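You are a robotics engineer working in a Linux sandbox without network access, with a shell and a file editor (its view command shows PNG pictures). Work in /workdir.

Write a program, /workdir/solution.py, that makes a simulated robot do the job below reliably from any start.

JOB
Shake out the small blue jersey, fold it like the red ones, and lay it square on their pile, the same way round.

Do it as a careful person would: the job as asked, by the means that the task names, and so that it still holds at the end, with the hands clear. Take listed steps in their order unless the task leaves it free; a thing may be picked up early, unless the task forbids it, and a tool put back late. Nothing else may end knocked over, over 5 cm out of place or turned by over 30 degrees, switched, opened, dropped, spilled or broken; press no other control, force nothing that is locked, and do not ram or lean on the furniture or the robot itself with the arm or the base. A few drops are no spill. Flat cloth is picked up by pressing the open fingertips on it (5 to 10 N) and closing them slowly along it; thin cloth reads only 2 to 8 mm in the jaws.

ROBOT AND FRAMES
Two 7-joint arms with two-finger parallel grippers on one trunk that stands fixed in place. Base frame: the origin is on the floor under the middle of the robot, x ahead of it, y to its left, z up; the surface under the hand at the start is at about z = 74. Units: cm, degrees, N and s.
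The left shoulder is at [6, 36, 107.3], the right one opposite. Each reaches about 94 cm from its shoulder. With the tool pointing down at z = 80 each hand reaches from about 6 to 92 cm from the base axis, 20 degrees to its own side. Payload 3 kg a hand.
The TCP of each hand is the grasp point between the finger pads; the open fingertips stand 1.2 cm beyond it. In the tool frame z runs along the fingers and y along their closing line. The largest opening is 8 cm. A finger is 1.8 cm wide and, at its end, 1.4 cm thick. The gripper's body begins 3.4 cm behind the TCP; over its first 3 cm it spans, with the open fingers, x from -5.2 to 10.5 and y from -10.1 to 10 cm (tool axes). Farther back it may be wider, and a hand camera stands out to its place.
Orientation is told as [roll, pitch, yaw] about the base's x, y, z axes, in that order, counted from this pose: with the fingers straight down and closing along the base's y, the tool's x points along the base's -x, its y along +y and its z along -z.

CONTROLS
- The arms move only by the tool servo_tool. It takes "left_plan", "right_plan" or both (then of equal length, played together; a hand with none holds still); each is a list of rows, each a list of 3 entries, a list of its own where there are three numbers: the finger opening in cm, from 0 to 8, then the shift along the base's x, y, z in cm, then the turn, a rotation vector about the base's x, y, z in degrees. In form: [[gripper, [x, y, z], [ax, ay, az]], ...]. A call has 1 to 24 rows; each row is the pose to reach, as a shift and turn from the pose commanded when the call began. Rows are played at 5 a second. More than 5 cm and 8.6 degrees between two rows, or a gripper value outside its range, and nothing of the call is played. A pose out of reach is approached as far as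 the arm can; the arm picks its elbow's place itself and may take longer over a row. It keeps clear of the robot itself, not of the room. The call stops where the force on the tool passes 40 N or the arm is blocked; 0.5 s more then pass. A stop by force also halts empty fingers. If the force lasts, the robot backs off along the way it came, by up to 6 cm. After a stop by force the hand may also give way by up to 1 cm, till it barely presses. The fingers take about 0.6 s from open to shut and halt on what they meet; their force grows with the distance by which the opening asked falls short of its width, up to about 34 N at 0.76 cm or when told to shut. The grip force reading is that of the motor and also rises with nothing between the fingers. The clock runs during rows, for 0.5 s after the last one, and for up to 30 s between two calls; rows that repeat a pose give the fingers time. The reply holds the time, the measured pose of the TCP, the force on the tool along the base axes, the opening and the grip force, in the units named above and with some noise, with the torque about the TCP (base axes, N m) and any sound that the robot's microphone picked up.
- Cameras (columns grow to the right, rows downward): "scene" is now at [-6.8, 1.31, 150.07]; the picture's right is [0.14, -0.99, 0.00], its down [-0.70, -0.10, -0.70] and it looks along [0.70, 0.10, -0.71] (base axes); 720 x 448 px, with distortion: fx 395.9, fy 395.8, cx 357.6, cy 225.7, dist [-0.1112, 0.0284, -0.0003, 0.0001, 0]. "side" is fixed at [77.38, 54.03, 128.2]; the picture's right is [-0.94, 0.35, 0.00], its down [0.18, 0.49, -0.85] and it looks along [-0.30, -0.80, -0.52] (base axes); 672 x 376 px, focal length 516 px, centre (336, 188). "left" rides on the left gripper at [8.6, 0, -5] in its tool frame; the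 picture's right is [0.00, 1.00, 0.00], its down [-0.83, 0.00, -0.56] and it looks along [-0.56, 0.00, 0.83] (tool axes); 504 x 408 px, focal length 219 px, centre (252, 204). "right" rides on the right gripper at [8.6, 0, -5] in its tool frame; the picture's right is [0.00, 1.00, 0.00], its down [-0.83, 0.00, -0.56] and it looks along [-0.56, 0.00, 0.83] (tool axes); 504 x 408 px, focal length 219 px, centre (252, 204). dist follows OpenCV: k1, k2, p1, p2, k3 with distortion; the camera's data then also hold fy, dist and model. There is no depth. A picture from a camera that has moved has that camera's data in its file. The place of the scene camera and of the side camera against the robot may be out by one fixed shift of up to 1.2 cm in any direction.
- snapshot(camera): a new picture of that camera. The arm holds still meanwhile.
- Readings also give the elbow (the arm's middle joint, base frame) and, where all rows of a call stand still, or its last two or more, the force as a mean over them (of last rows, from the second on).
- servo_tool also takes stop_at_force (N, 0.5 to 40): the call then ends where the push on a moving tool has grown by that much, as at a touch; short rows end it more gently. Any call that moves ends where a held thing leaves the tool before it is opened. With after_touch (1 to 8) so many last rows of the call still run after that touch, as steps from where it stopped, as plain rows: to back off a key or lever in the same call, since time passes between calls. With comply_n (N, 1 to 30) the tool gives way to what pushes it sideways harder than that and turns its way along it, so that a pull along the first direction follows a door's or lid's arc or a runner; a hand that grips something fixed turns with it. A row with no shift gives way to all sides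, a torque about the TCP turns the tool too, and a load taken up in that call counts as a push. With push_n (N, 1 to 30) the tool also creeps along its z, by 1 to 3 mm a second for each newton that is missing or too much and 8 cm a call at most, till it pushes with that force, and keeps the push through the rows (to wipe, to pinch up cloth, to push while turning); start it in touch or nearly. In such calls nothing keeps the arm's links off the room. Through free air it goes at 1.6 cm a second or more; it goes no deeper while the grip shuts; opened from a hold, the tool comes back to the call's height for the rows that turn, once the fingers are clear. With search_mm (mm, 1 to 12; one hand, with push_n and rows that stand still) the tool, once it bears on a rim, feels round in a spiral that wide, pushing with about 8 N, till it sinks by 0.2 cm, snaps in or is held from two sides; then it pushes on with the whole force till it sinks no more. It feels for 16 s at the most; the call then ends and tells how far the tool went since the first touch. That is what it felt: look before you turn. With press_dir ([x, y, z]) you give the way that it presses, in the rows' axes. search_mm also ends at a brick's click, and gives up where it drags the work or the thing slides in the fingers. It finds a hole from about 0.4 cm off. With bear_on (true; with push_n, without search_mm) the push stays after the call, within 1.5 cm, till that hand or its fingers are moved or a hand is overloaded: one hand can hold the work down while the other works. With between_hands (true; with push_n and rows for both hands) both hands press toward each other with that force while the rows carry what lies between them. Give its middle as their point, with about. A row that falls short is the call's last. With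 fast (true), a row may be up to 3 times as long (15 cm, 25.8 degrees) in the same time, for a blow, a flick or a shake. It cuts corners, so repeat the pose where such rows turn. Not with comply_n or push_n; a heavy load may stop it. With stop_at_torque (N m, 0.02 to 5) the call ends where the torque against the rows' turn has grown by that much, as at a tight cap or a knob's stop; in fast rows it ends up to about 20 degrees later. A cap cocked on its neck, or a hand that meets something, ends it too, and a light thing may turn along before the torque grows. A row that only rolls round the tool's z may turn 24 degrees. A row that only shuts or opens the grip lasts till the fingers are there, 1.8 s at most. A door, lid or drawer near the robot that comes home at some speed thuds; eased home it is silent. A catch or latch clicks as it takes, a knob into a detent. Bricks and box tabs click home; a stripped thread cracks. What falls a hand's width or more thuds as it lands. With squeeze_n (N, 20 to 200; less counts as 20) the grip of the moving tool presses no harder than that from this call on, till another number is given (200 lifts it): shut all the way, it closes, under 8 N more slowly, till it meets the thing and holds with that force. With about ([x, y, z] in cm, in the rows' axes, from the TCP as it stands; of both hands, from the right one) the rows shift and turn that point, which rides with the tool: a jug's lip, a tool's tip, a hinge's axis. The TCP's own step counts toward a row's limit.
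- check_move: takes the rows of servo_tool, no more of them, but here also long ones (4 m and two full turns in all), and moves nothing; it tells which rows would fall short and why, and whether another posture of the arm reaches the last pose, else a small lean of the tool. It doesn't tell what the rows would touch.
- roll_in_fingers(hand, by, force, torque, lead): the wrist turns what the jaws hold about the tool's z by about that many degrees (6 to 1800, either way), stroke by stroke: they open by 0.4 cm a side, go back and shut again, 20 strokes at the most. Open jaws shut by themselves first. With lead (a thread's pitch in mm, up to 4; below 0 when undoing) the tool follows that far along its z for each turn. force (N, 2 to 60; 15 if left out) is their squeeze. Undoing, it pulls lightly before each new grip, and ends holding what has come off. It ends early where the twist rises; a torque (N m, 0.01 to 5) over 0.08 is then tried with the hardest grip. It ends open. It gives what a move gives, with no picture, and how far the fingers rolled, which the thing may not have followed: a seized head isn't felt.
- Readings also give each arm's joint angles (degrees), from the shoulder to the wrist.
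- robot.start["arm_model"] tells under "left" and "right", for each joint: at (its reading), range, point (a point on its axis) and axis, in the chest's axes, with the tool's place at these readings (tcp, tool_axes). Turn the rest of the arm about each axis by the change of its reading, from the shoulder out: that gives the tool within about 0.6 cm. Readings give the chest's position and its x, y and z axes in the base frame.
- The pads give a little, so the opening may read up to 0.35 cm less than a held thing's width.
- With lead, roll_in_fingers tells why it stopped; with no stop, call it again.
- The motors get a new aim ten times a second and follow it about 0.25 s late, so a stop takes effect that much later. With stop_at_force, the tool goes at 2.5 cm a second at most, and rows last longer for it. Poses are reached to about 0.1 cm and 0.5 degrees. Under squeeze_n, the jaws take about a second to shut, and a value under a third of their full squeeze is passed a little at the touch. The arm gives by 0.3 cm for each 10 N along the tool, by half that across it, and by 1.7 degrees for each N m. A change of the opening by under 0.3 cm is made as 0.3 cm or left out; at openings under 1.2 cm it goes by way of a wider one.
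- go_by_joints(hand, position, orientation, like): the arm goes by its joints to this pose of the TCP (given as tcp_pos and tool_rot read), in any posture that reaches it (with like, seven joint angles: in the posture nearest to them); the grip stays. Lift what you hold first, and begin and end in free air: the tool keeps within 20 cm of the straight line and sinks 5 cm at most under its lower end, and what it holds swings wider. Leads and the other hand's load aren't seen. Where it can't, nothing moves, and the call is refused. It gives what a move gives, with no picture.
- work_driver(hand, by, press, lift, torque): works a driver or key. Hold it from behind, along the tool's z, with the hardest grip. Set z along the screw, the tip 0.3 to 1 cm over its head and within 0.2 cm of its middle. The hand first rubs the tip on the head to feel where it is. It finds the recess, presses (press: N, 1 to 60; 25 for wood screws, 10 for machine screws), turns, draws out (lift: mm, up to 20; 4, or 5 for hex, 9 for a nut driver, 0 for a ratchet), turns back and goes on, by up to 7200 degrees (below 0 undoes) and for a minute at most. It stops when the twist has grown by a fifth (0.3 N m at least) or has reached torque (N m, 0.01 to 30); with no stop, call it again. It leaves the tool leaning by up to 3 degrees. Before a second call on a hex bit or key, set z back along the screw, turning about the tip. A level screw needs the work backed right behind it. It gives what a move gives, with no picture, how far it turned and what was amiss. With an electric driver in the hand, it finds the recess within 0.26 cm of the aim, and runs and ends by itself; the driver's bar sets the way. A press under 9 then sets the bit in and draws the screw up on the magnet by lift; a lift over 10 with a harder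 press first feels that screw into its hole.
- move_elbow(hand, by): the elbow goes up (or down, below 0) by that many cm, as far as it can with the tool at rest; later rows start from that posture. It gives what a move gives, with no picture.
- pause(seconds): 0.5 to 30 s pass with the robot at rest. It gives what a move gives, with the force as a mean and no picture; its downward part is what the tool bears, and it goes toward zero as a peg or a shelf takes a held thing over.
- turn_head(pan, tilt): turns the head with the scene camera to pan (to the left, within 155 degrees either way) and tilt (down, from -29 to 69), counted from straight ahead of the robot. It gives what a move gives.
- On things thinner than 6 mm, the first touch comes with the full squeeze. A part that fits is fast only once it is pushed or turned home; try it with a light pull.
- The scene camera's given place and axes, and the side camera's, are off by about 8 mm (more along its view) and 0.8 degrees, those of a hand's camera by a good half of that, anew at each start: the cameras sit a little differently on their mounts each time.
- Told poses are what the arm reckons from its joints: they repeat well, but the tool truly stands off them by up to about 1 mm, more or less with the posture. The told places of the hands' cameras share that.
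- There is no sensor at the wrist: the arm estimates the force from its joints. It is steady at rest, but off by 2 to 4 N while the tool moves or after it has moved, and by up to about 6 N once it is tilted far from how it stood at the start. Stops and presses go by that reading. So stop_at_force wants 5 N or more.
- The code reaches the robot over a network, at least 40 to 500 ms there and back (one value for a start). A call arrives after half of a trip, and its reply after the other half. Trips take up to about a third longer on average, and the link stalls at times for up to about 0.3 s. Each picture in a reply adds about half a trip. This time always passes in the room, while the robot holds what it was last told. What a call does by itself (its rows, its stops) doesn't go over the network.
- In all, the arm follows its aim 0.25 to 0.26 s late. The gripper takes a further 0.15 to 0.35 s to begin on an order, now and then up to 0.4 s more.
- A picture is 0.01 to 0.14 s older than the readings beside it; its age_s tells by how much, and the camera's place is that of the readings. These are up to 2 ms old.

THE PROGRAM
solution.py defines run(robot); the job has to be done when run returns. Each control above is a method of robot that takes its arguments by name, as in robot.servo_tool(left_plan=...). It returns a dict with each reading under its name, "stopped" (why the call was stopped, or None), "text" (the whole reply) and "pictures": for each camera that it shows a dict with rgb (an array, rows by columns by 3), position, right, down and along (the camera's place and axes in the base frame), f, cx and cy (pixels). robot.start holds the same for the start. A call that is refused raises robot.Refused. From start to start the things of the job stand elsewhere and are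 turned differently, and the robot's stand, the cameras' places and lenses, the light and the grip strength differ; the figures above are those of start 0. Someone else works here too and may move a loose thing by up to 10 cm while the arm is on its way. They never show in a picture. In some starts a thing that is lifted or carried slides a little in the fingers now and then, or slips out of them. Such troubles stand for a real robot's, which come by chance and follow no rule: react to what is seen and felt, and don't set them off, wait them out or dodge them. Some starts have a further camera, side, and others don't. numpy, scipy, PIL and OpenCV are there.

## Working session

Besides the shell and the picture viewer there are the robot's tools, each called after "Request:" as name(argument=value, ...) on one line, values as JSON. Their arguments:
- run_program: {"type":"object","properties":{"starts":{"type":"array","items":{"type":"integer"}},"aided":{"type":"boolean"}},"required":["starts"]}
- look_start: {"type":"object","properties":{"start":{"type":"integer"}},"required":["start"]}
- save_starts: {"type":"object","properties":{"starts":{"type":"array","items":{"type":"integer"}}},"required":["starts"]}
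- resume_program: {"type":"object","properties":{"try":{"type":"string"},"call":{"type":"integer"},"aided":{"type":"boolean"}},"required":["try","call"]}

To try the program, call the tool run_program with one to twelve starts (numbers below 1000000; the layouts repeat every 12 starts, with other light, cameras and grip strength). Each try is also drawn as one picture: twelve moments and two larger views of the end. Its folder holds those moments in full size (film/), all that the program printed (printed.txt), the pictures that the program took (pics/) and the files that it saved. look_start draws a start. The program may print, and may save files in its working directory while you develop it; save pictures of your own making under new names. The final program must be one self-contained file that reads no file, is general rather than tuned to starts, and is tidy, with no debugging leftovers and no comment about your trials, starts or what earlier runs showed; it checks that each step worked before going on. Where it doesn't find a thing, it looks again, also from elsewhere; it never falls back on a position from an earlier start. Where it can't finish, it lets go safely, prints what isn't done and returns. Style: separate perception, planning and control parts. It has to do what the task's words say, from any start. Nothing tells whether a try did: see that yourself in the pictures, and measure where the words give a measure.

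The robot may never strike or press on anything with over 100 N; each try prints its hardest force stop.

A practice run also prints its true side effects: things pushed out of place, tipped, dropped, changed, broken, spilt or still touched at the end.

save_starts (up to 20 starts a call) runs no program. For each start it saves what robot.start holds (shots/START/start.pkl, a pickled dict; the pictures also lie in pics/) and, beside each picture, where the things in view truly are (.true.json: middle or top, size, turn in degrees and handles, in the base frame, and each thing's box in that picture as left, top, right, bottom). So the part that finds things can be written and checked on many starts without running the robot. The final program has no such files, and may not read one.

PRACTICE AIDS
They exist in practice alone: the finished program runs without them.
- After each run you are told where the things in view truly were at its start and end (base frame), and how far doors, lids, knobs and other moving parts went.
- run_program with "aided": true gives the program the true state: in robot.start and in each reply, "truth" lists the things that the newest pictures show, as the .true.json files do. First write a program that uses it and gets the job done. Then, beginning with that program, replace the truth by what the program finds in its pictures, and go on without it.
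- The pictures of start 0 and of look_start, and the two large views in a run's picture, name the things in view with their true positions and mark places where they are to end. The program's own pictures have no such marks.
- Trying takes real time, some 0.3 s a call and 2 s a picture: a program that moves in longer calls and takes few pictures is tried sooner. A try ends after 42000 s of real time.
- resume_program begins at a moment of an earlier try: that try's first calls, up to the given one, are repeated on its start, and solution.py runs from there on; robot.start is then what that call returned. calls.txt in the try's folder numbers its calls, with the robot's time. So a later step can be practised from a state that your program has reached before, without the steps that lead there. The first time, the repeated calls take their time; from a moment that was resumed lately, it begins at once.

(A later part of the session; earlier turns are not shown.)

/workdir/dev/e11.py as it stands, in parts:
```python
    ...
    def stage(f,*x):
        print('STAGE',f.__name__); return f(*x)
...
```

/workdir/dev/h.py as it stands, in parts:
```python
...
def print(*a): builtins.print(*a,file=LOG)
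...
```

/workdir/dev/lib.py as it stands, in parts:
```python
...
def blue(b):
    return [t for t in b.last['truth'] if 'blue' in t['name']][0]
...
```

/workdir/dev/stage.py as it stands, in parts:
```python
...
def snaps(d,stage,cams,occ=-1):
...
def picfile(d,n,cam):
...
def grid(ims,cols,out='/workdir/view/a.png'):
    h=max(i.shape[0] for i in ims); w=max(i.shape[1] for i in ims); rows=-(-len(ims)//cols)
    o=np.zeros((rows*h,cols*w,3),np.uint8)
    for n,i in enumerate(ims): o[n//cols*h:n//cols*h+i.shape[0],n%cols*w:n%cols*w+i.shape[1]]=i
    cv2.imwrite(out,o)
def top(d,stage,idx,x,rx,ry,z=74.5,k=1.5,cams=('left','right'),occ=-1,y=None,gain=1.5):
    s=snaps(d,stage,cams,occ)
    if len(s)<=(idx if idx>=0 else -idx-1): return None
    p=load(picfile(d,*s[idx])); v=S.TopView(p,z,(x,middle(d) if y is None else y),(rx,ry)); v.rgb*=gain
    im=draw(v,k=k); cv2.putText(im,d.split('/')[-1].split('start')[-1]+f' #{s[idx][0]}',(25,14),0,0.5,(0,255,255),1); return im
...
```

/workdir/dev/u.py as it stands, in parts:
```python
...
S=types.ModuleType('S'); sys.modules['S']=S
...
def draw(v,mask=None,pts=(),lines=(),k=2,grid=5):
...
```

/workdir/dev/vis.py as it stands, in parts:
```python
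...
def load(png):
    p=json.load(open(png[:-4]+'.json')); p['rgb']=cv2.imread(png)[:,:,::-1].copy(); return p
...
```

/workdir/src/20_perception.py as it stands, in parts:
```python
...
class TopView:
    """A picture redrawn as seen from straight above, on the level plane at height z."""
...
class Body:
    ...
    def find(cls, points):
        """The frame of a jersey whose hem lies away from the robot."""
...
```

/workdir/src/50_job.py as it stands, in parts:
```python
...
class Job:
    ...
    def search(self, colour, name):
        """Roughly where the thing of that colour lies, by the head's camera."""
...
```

View /workdir/view/a.png

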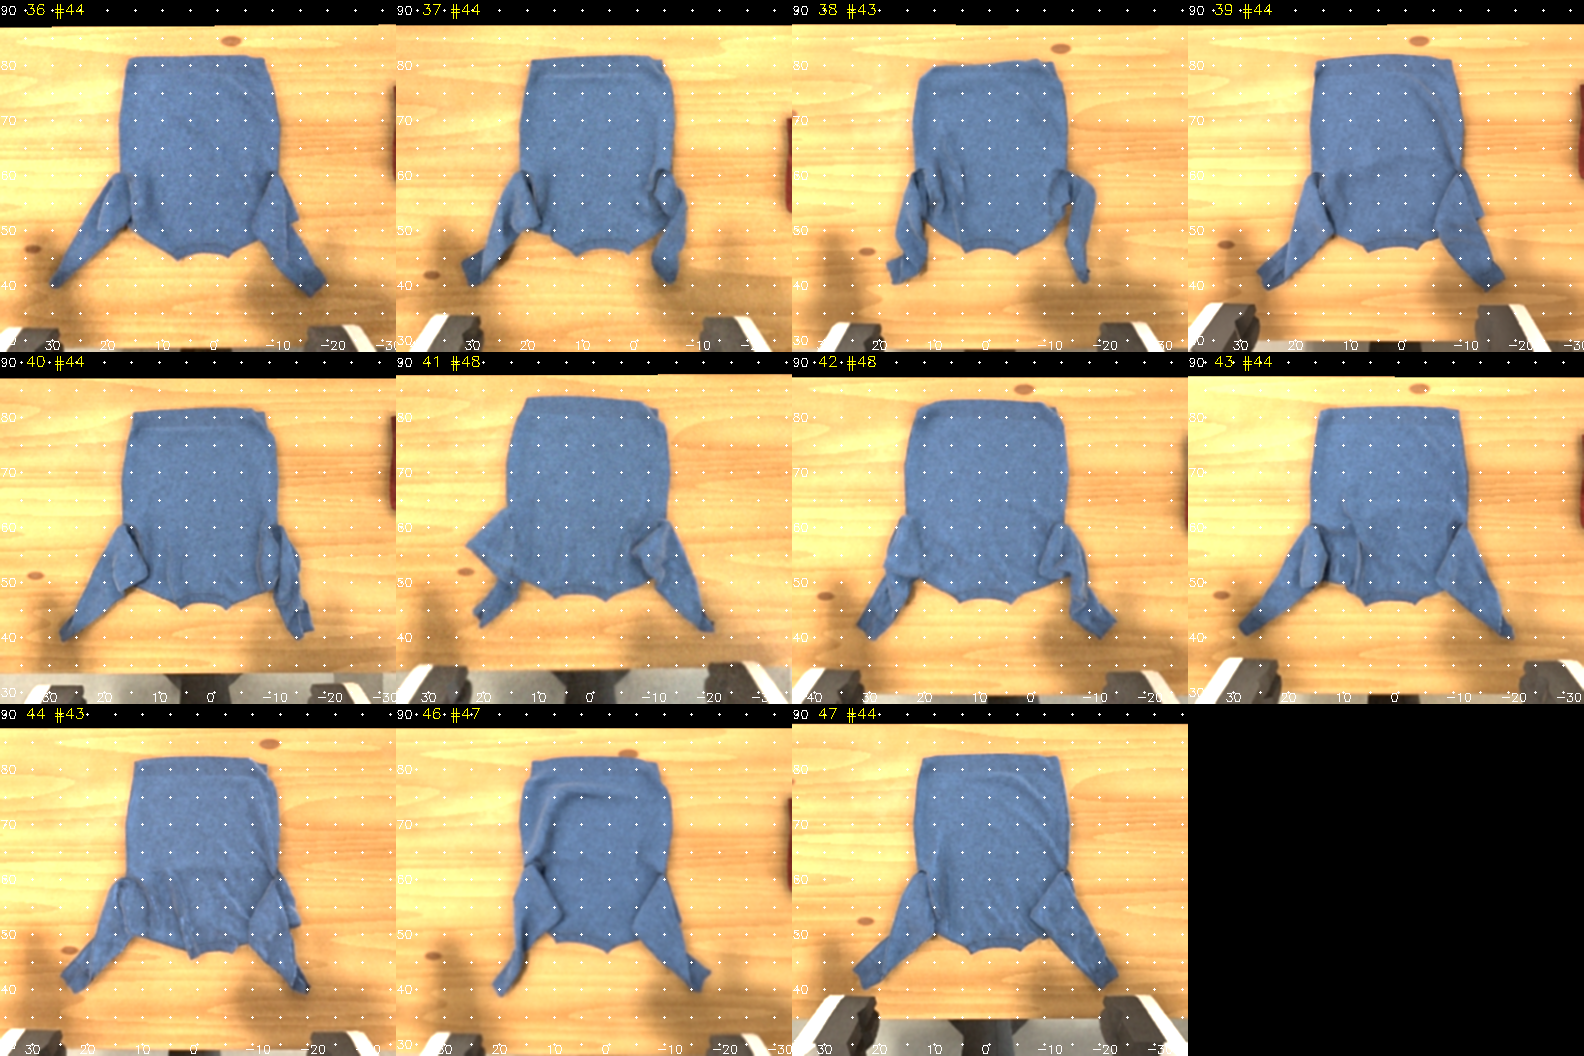

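```bash
cd /workdir; cat > /tmp/a.py <<'E'
import re
for k in range(36,48):
    t=open(f'/workdir/keep/021/{k}/log.txt').read().split('\n')
    out=[]
    for l in t:
        if l.startswith('STAGE'): out.append(l.split()[1][:6])
        m=re.search(r"'lies_open': ([\d.]+)",l)
        if m and 'blue' in l: out.append(m[1])
    s=' '.join(out); i=s.find('see_fl'); print(k,s[i:i+230])
E
python3 /tmp/a.py; grep -n "lies_open" keep/021/36/log.txt | head -5 | cut -c1-600
```

```text
36 see_fl 0.79 0.79 tuck 0.71 tuck 0.66 see_ba 0.67 fold_s 0.69 0.57 0.57 0.57 0.56 0.56 0.56 0.56 0.55 0.55 0.55 0.55 0.54 see_ba 0.54 tuck fold_s 0.59 0.46 0.46 0.46 0.45 0.45 0.44 0.44 0.43 see_ba 0.43 tuck fold_i 0.21 see_pa 0.21
37 see_fl 0.75 0.75 tuck 0.67 tuck 0.59 see_ba 0.6 fold_s 0.63 0.5 0.5 0.5 0.5 0.5 0.5 0.5 0.5 0.5 0.5 0.5 0.48 see_ba 0.48 tuck fold_s 0.52 0.43 0.43 0.43 0.43 0.43 0.43 0.43 0.43 0.43 0.41 0.41 0.4 see_ba 0.4 tuck fold_i 0.2 see_pa
38 see_fl 0.73 0.73 tuck 0.64 tuck 0.57 see_ba 0.58 fold_s 0.63 0.51 0.51 0.51 0.51 0.51 0.51 0.5 0.48 see_ba 0.48 tuck fold_s 0.51 0.43 0.42 0.42 0.42 0.42 0.4 see_ba 0.41 tuck fold_i 0.22 see_pa 0.22 fetch_ 0.22 0.22 0.22 0.22 see_
39 see_fl 0.77 0.77 tuck 0.69 tuck 0.63 see_ba 0.64 fold_s 0.66 0.55 0.54 0.54 0.54 0.54 0.54 0.54 0.54 0.54 0.53 0.53 0.51 see_ba 0.51 tuck fold_s 0.56 0.44 0.44 0.44 0.41 0.41 0.4 see_ba 0.4 tuck fold_i 0.2 see_pa 0.21 fetch_ 0.21 
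40 see_fl 0.78 0.78 tuck 0.71 tuck 0.63 see_ba 0.63 fold_s 0.65 0.55 0.54 0.54 0.54 0.54 0.53 0.53 0.53 0.53 0.52 0.52 0.52 0.52 0.52 0.52 0.51 see_ba 0.51 tuck fold_s 0.55 0.44 0.45 0.45 0.44 0.44 0.45 0.45 0.45 0.45 0.44 0.44 0.42 
41 see_fl 0.8 0.8 tuck 0.71 tuck 0.64 see_ba 0.65 fold_s 0.67 0.6 0.59 0.59 0.57 0.57 0.56 0.56 0.56 0.56 0.56 0.56 0.55 see_ba 0.55 tuck fold_s 0.58 0.45 0.45 0.45 0.42 0.42 0.42 see_ba 0.42 tuck fold_i 0.2 see_pa 0.21 fetch_ 0.21 0
42 see_fl 0.8 0.8 tuck 0.72 tuck 0.65 see_ba 0.65 fold_s 0.71 0.58 0.58 0.58 0.57 0.57 0.56 0.56 0.56 0.56 0.56 0.56 0.54 see_ba 0.54 tuck fold_s 0.59 0.46 0.46 0.46 0.46 0.46 0.44 0.44 0.42 see_ba 0.43 tuck fold_i 0.21 see_pa 0.21 f
43 see_fl 0.77 0.77 tuck 0.7 tuck 0.63 see_ba 0.64 fold_s 0.66 0.54 0.53 0.53 0.53 0.53 0.52 0.52 0.51 see_ba 0.51 tuck fold_s 0.56 0.44 0.44 0.44 0.44 0.44 0.42 0.42 0.41 see_ba 0.41 tuck fold_i 0.2 see_pa 0.21 fetch_ 0.21 0.21 0.21
44 see_fl 0.75 0.75 tuck 0.69 tuck 0.63 see_ba 0.63 fold_s 0.66 0.54 0.53 0.53 0.53 0.53 0.53 0.53 0.53 0.53 0.52 0.52 0.5 see_ba 0.51 tuck fold_s 0.56 0.44 0.43 0.43 0.43 0.43 0.42 0.42 0.42 0.42 0.42 0.42 0.41 see_ba 0.41 tuck fold
45 4
46 see_fl 0.7 0.7 tuck 0.63 tuck 0.57 see_ba 0.57 fold_s 0.65 0.54 0.54 0.54 0.53 0.53 0.52 0.52 0.52 0.52 0.52 0.52 0.51 see_ba 0.51 tuck fold_s 0.56 0.46 0.45 0.46 0.45 0.45 0.44 0.44 0.44 0.44 0.43 0.43 0.42 see_ba 0.42 tuck fold_
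47 see_fl 0.78 0.78 tuck 0.69 tuck 0.61 see_ba 0.61 fold_s 0.64 0.53 0.53 0.53 0.53 0.53 0.52 0.52 0.5 see_ba 0.51 tuck fold_s 0.55 0.44 0.44 0.44 0.43 0.43 0.41 0.41 0.4 see_ba 0.4 tuck fold_i 0.2 see_pa 0.21 fetch_ 0.21 0.21 0.21 0
6:       blue jersey {'centre': [69.5, 1.0, 76.2], 'corners': [[79.5, -5.3, 74.4], [71.0, 12.8, 74.2], [61.1, 5.5, 74.6], [70.1, -8.2, 76.6]], 'top_z': 80.3, 'own_corners': [[63.6, -0.8, 74.2], [62.0, 4.6, 74.2], [71.2, 4.2, 75.4], [76.9, 1.1, 75.7]], 'lies_open': 0.2, 'neck': [68.2, 13.1, 74.2]}
11:       blue jersey {'centre': [69.5, 1.0, 76.2], 'corners': [[79.5, -5.3, 74.4], [71.0, 12.8, 74.2], [61.1, 5.5, 74.6], [70.1, -8.2, 76.6]], 'top_z': 80.3, 'own_corners': [[63.6, -0.8, 74.2], [62.0, 4.6, 74.2], [71.2, 4.2, 75.4], [76.9, 1.1, 75.7]], 'lies_open': 0.2, 'neck': [68.2, 13.1, 74.2]}
16:       blue jersey {'centre': [69.5, 1.0, 76.2], 'corners': [[79.5, -5.3, 74.4], [71.0, 12.8, 74.2], [61.1, 5.5, 74.6], [70.1, -8.2, 76.6]], 'top_z': 80.3, 'own_corners': [[63.6, -0.8, 74.2], [62.0, 4.6, 74.2], [71.2, 4.2, 75.4], [76.9, 1.1, 75.7]], 'lies_open': 0.2, 'neck': [68.2, 13.1, 74.2]}
21:       blue jersey {'centre': [69.5, 1.0, 76.2], 'corners': [[79.5, -5.3, 74.4], [71.0, 12.8, 74.2], [61.1, 5.5, 74.6], [70.1, -8.2, 76.6]], 'top_z': 80.3, 'own_corners': [[63.6, -0.8, 74.2], [62.0, 4.6, 74.2], [71.2, 4.2, 75.4], [76.9, 1.1, 75.7]], 'lies_open': 0.2, 'neck': [68.2, 13.1, 74.2]}
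28:       blue jersey {'centre': [69.5, 1.0, 76.2], 'corners': [[79.5, -5.3, 74.4], [71.0, 12.8, 74.2], [61.1, 5.5, 74.6], [70.1, -8.2, 76.6]], 'top_z': 80.3, 'own_corners': [[63.6, -0.8, 74.2], [62.0, 4.6, 74.2], [71.2, 4.2, 75.4], [76.9, 1.1, 75.7]], 'lies_open': 0.2, 'neck': [68.2, 13.1, 74.2]}
```

```bash
cd /workdir; cat > /tmp/a.py <<'E'
exec(open('/workdir/dev/stage.py').read())
ims=[]
for k in range(36,48):
    d=f'/workdir/keep/021/{k}'
    t=open(d+'/log.txt').read()
    m=re.findall(r"see_stack \[ *([-\d.]+) +([-\d.]+) *\]",t)
    if not m: continue
    x,y=map(float,m[-1])
    im=top(d,'see_stack',0,x,13,13,z=81.1,k=3,y=y,gain=1.3)
    if im is not None: ims.append(im)
d='/workdir/keep/021/36'
s=snaps(d,'survey',('left','right'))
v=S.TopView(load(picfile(d,*s[2])),78.5,(67.5,-40.6),(13,13)); v.rgb*=1.3; ims.append(draw(v,k=3))
grid(ims,4)
E
python3 /tmp/a.py; ls keep/021/36/film
```

```text
00_0s.png
01_19s.png
02_44s.png
03_68s.png
04_85s.png
05_111s.png
06_131s.png
07_144s.png
08_161s.png
09_189s.png
10_236s.png
11_293s.png
```

View /workdir/view/a.png

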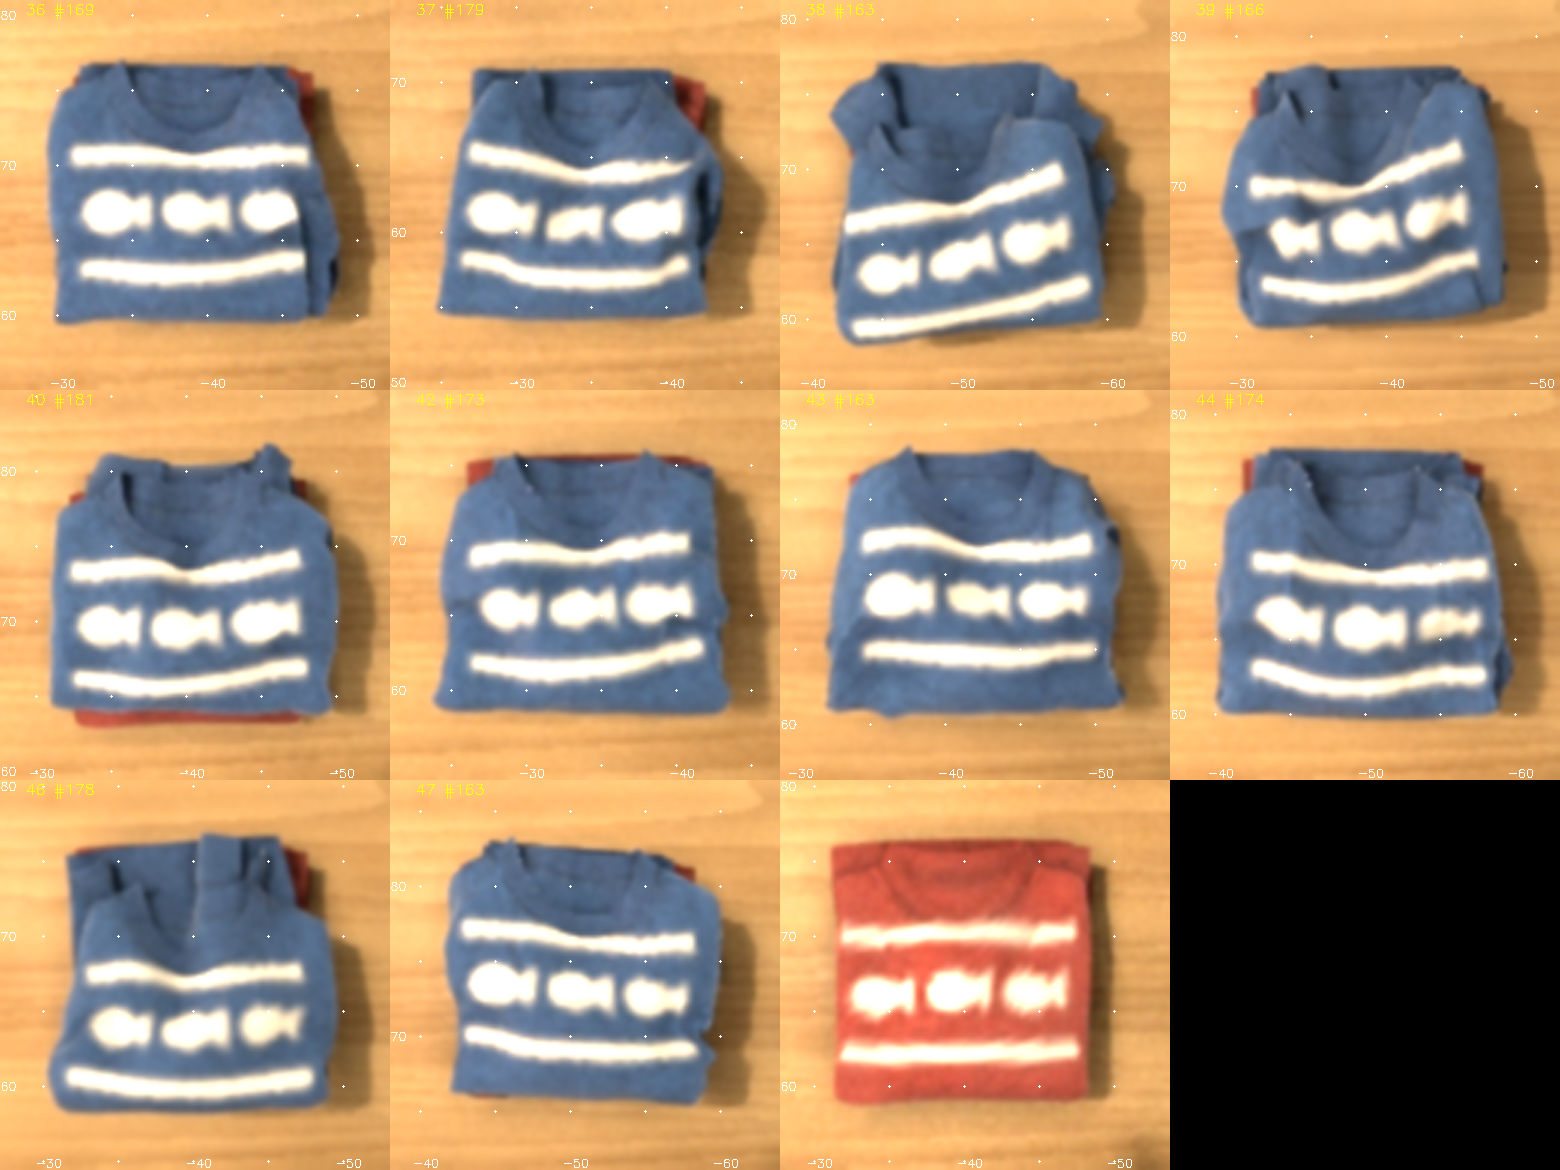

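```bash
cd /workdir; for k in 36 37 38 39 40 41 42 43 44 46 47; do echo "== $k"; grep -E "^  see_(packet|stack) " keep/021/$k/log.txt | cut -c1-170; done
```

```text
== 36
  see_packet [73.   4.5] [17.  18.9] 0.8 fill 0.9 jut 1.6 print 84 [10.1 15.6] [-1.3  0.6] -2 over 
  see_packet [72.9  4.5] [17.  18.8] 0.8 fill 0.91 jut 1.6 print 85 [10.1 15.8] [-1.3  0.4] -2 over 
  see_stack [44.3  5.6] [16.8 18.6] 0.0 fill 0.92 jut 0.8 print 83 [ 9.7 15.6] [-1.5  0.1] 0 over [-0.4  0.2 -1.   0.8]
  see_stack [ 68.1 -39.1] [16.8 18.7] 0.8 fill 0.91 jut 0.8 print 78 [ 9.7 15.6] [-1.4  0.1] 0 over [-1.2 -0.3 -0.2  1.4]
== 37
  see_packet [76.   7.6] [16.9 18.3] 8.6 fill 0.87 jut 1.2 print 64 [ 8.3 16.2] [-2.9  0.5] -9 over 
  see_packet [76.1  7.6] [17.  18.2] 9.5 fill 0.87 jut 1.4 print 65 [ 8.5 16. ] [-3.1  0.5] -9 over 
  see_stack [46.1  4.2] [16.6 18.3] 7.1 fill 0.89 jut 1.0 print 78 [ 9.5 15.3] [-1.8  0.4] -4 over [-0.5  0.2 -0.9  0.8]
  see_stack [ 62.6 -34.5] [16.6 18.4] 0.0 fill 0.89 jut 1.0 print 78 [ 9.6 15.5] [-1.9  0.5] -6 over [-0.6 -0.7  0.3  2.6]
== 38
  see_packet [70.8 -0.2] [16.  18.7] -2.1 fill 0.88 jut 1.7 print 59 [ 9.8 15.7] [-3.7 -0.5] 8 over 
  see_packet [70.8 -0.2] [16.  18.8] -2.2 fill 0.86 jut 1.7 print 60 [ 9.9 15.6] [-3.6 -0.5] 8 over 
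  see_stack [43.4  0.6] [17.8 18.4] -3.0 fill 0.89 jut 0.9 print 68 [ 9.7 15.5] [-4.2  0.2] 13 over [-0.4  1.   0.2 -0. ]
  see_stack [ 68.4 -51.1] [17.6 18.3] 0.0 fill 0.9 jut 0.8 print 65 [ 9.7 15.4] [-4.2  0.3] 14 over [-1.7  0.8  1.4  0.2]
== 39
  see_packet [72.2  4.6] [17.  18.4] 0.0 fill 0.86 jut 1.2 print 68 [10.1 15.4] [-2.4 -0.5] 6 over 
  see_packet [72.1  4.5] [17.  18.6] 0.0 fill 0.87 jut 1.4 print 76 [10.1 16.2] [-2.3 -0.1] 6 over 
  see_stack [44.8  6. ] [17.3 18.6] 0.0 fill 0.91 jut 0.8 print 73 [ 9.8 15. ] [-2.4  0. ] 8 over [-0.5  0.1 -0.4  0.8]
  see_stack [ 69.5 -38.5] [17.2 18.5] 2.5 fill 0.92 jut 0.8 print 70 [ 9.8 15. ] [-2.4  0.1] 7 over [-1.7 -0.7  1.   1.8]
== 40
  see_packet [76.5  2.9] [17.3 19.1] 2.6 fill 0.88 jut 1.2 print 79 [ 9.4 16.8] [-2.7 -0.2] 1 over 
  see_packet [76.5  2.9] [17.5 19.1] 2.5 fill 0.88 jut 1.3 print 81 [ 9.7 16.6] [-3.  -0.2] 0 over 
  see_stack [47.   1.8] [17.2 19. ] -0.8 fill 0.92 jut 1.2 print 84 [ 9.8 15.8] [-2.8  0.4] 3 over [-0.   1.  -0.7  0.3]
  see_stack [ 72.5 -40.5] [17.  19.2] 0.0 fill 0.92 jut 1.2 print 80 [ 9.7 15.9] [-2.8  0.4] 2 over [-0.9  0.8  0.1  0.7]
== 41
  see_packet [75.1  2.5] [16.1 18.6] -9.2 fill 0.94 jut 0.7 print 61 [10.3 14.1] [-0.6  0.4] 0 over 
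== 42
  see_packet [75.5  9.2] [16.7 18.6] 11.3 fill 0.92 jut 1.0 print 77 [ 9.8 16.3] [-1.5 -0.4] -4 over 
  see_packet [75.4  9.2] [16.8 18.7] 11.3 fill 0.92 jut 1.1 print 76 [ 9.8 16.1] [-1.7 -0.5] -4 over 
  see_stack [46.   4.4] [16.5 18.5] 7.8 fill 0.93 jut 0.8 print 78 [ 9.7 15.1] [-1.4 -0.1] 5 over [-0.2  0.2 -1.2  0.6]
  see_stack [ 67.1 -33.8] [16.6 18.6] 0.0 fill 0.93 jut 0.7 print 76 [ 9.8 15.3] [-1.6  0. ] 3 over [ 1.1 -1.4 -1.2  3.2]
== 43
  see_packet [76.7  1.8] [16.4 19.2] 0.0 fill 0.91 jut 1.0 print 71 [ 9.  16.6] [-0.8 -1.1] -9 over 
  see_packet [76.6  1.7] [16.5 19.2] -0.8 fill 0.9 jut 1.1 print 73 [ 9.2 16.8] [-1.1 -1.1] -8 over 
  see_stack [50.   2.1] [17.2 19. ] 0.0 fill 0.91 jut 0.6 print 78 [ 9.4 15.6] [-1.  -0.3] -3 over [-1.   0.8  0.   0.6]
  see_stack [ 69.4 -41.9] [17.1 19.1] 1.2 fill 0.91 jut 0.8 print 75 [ 9.4 15.6] [-1.1 -0.2] -3 over [-1.8  1.4  0.6 -0.2]
== 44
  see_packet [72.2 -1.2] [18.  18.4] 0.0 fill 0.9 jut 1.4 print 91 [10.  16.9] [-2.9 -0.8] -2 over 
  see_packet [72.3 -1.2] [18.2 18.4] 0.0 fill 0.89 jut 1.6 print 90 [10.2 16.8] [-2.9 -0.9] -2 over 
  see_stack [43.4 -0.2] [17.3 18.5] -1.6 fill 0.92 jut 1.2 print 80 [ 9.6 15.8] [-2.9 -0.5] -2 over [ 0.1  0.6 -0.8  0.4]
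  see_stack [ 68.7 -49.9] [17.4 18.6] 0.0 fill 0.91 jut 1.0 print 76 [ 9.6 15.8] [-2.9 -0.3] -2 over [-1.3  0.3  0.5  0.8]
== 46
  see_packet [77.6  1.7] [17.4 18.7] -8.3 fill 0.89 jut 1.0 print 81 [ 9.6 16.6] [-3.2 -0.1] 0 over 
  see_packet [78.1  1.8] [17.2 18.9] -9.7 fill 0.84 jut 1.3 print 65 [ 9.6 16.4] [-3.9 -0.4] 0 over 
  see_stack [48.7  6.1] [17.9 18.6] -8.0 fill 0.85 jut 1.5 print 72 [ 9.4 16.3] [-3.6  0.4] 1 over [ 1.1  0.8 -0.7  0.4]
  see_stack [ 67.5 -40. ] [18.  18.5] 0.9 fill 0.85 jut 1.6 print 66 [ 9.3 16.4] [-3.6  0.4] -1 over [0.5 0.4 1.1 1.1]
== 47
  see_packet [73.9 -0.3] [16.4 18.1] 1.4 fill 0.92 jut 0.8 print 76 [ 9.1 17. ] [-1.4 -0.3] -1 over 
  see_packet [73.9 -0.3] [16.3 18.1] 0.9 fill 0.93 jut 1.1 print 77 [ 9.2 17. ] [-1.4 -0.2] -1 over 
  see_stack [46.5 -0.6] [16.8 18.1] -2.8 fill 0.92 jut 0.6 print 81 [ 9.5 16.3] [-1.4  0.3] -1 over [-0.8  0.6 -0.2 -0.2]
  see_stack [ 74.2 -50.9] [16.8 18.2] -2.6 fill 0.93 jut 0.8 print 80 [ 9.6 16.3] [-1.4  0.4] -1 over [-1.8  0.6  0.8 -0.2]
```

Request:
save_starts(starts=[48,49,50,51,52,53,54,55,56,57,58,59])

```text
shots/48: start.pkl, pics/000_scene.true.json, pics/000_right.true.json, pics/000_left.true.json, pics/000_side.true.json
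shots/49: start.pkl, pics/000_scene.true.json, pics/000_right.true.json, pics/000_left.true.json, pics/000_side.true.json
shots/50: start.pkl, pics/000_scene.true.json, pics/000_right.true.json, pics/000_left.true.json, pics/000_side.true.json
shots/51: start.pkl, pics/000_scene.true.json, pics/000_right.true.json, pics/000_left.true.json, pics/000_side.true.json
shots/52: start.pkl, pics/000_scene.true.json, pics/000_right.true.json, pics/000_left.true.json, pics/000_side.true.json
shots/53: start.pkl, pics/000_scene.true.json, pics/000_right.true.json, pics/000_left.true.json, pics/000_side.true.json
shots/54: start.pkl, pics/000_scene.true.json, pics/000_right.true.json, pics/000_left.true.json, pics/000_side.true.json
shots/55: start.pkl, pics/000_scene.true.json, pics/000_right.true.json, pics/000_left.true.json, pics/000_side.true.json
shots/56: start.pkl, pics/000_scene.true.json, pics/000_right.true.json, pics/000_left.true.json, pics/000_side.true.json
shots/57: start.pkl, pics/000_scene.true.json, pics/000_right.true.json, pics/000_left.true.json, pics/000_side.true.json
shots/58: start.pkl, pics/000_scene.true.json, pics/000_right.true.json, pics/000_left.true.json, pics/000_side.true.json
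shots/59: start.pkl, pics/000_scene.true.json, pics/000_right.true.json, pics/000_left.true.json, pics/000_side.true.json
```

```bash
cd /workdir; cat > /tmp/a.py <<'E'
import re,glob,numpy as np
for d in sorted(glob.glob('/workdir/keep/0[12][0-9]/*')):
    try: t=open(d+'/log.txt').read().split('\n')
    except Exception: continue
    red=[];blue=[];stage='';held=False;sb=[]
    for l in t:
        if l.startswith('STAGE'): stage=l.split()[1]
        if stage in('fetch_pile','dock','bring_pile'): break
        m=re.search(r"^ +(.*jersey.*?) \{'centre': \[(.*?)\]",l)
        if m:
            c=np.array(eval(m[2]))
            if 'blue' in m[1]:
                if not held: blue.append(c)
            else: red.append(c)
        if ' w0.' in l: held=True
    sb=[l[:70] for l in t if l.startswith('Setback')]
    f=lambda a:np.round(np.ptp(np.array(a)[:,:2],axis=0),1) if a else None
    print(d[-6:],'red',f(red),'blue',f(blue),sb)
E
python3 /tmp/a.py
```

```text
/012/0 red [1.8 1.1] blue [0. 0.] []
/012/1 red [3.9 3. ] blue [0. 0.] []
012/10 red [0.5 0.4] blue [0. 0.] []
012/11 red [0.5 0.4] blue [0. 0.] []
/012/2 red [0.5 0.4] blue [0. 0.] []
/012/3 red [3.  2.8] blue [0. 0.] []
/012/4 red [0.5 0.4] blue [0. 0.] []
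/012/5 red [0.5 0.4] blue [0. 0.] []
/012/6 red [0.9 0.5] blue [0. 0.] []
/012/7 red [3.5 2.2] blue [0. 0.] []
/012/8 red [0.5 0.4] blue [0. 0.] []
/012/9 red [5.  3.4] blue [0. 0.] []
014/12 red [0.5 0.4] blue [0. 0.] []
014/13 red [0.5 0.4] blue [0. 0.] []
014/14 red [0.5 0.4] blue [0. 0.] []
014/15 red [0.5 0.4] blue [0. 0.] []
014/16 red [0.5 0.4] blue [0. 0.] []
014/17 red [0.5 0.4] blue [0. 0.] []
014/18 red [0.5 0.4] blue [0. 0.] []
014/19 red [0.5 0.4] blue [0. 0.] []
014/20 red [0.5 0.4] blue [0. 0.] []
014/21 red [0.5 0.4] blue [0. 0.] []
014/22 red [0.5 0.4] blue [0. 0.] []
014/23 red [0.5 0.4] blue [0. 0.] []
019/24 red [0.5 0.4] blue [0. 0.] ['Setback: injected.']
019/25 red [0.5 0.4] blue [0. 0.] []
019/26 red [0.5 0.4] blue [0. 0.] []
019/27 red [0.5 0.4] blue [0. 0.] ['Setback: the jersey lies on its back.']
019/28 red [0.5 0.4] blue [0. 0.] []
019/29 red [0.5 0.4] blue [0. 0.] []
019/30 red [0.5 0.4] blue [0. 0.] []
019/31 red [0.5 0.4] blue [0. 0.] ['Setback: stopped in row 22 (right hand): the held thing left the tool;']
019/32 red [0.5 0.4] blue [0. 0.] ['Setback: stopped in row 2 (left hand): the held thing left the tool; t', 'Setback: stopped in row 2 (left hand): the force on the tool passed it']
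019/33 red [0.5 0.4] blue [0. 0.] []
019/34 red [0.5 0.4] blue [0. 0.] ['Setback: stopped in row 2 (right hand): the force on the tool passed i', 'Setback: stopped in row 2 (right hand): the force on the tool passed i', 'Setback: stopped in row 2 (left hand): the force on the tool passed it']
019/35 red [0.5 0.4] blue [0. 0.] ['Setback: injected.', 'Setback: the right hand fell short of [ 52. -20. 130.].']
021/36 red [0.5 0.4] blue [0. 0.] []
021/37 red [0.5 0.4] blue [0. 0.] []
021/38 red [0.5 0.4] blue [0. 0.] []
021/39 red [0.5 0.4] blue [0. 0.] []
021/40 red [0.5 0.4] blue [0. 0.] []
021/41 red [0.5 0.4] blue [0. 0.] ['Setback: the pile does not go where it is pushed.']
021/42 red [0.5 0.4] blue [0. 0.] []
021/43 red [0.5 0.4] blue [0. 0.] []
021/44 red [0.5 0.4] blue [0. 0.] []
021/45 red [0.5 0.4] blue [0. 0.] ['Setback: the hem does not lie straight.']
021/46 red [0.5 0.4] blue [0. 0.] []
021/47 red [0.5 0.4] blue [0. 0.] []
```

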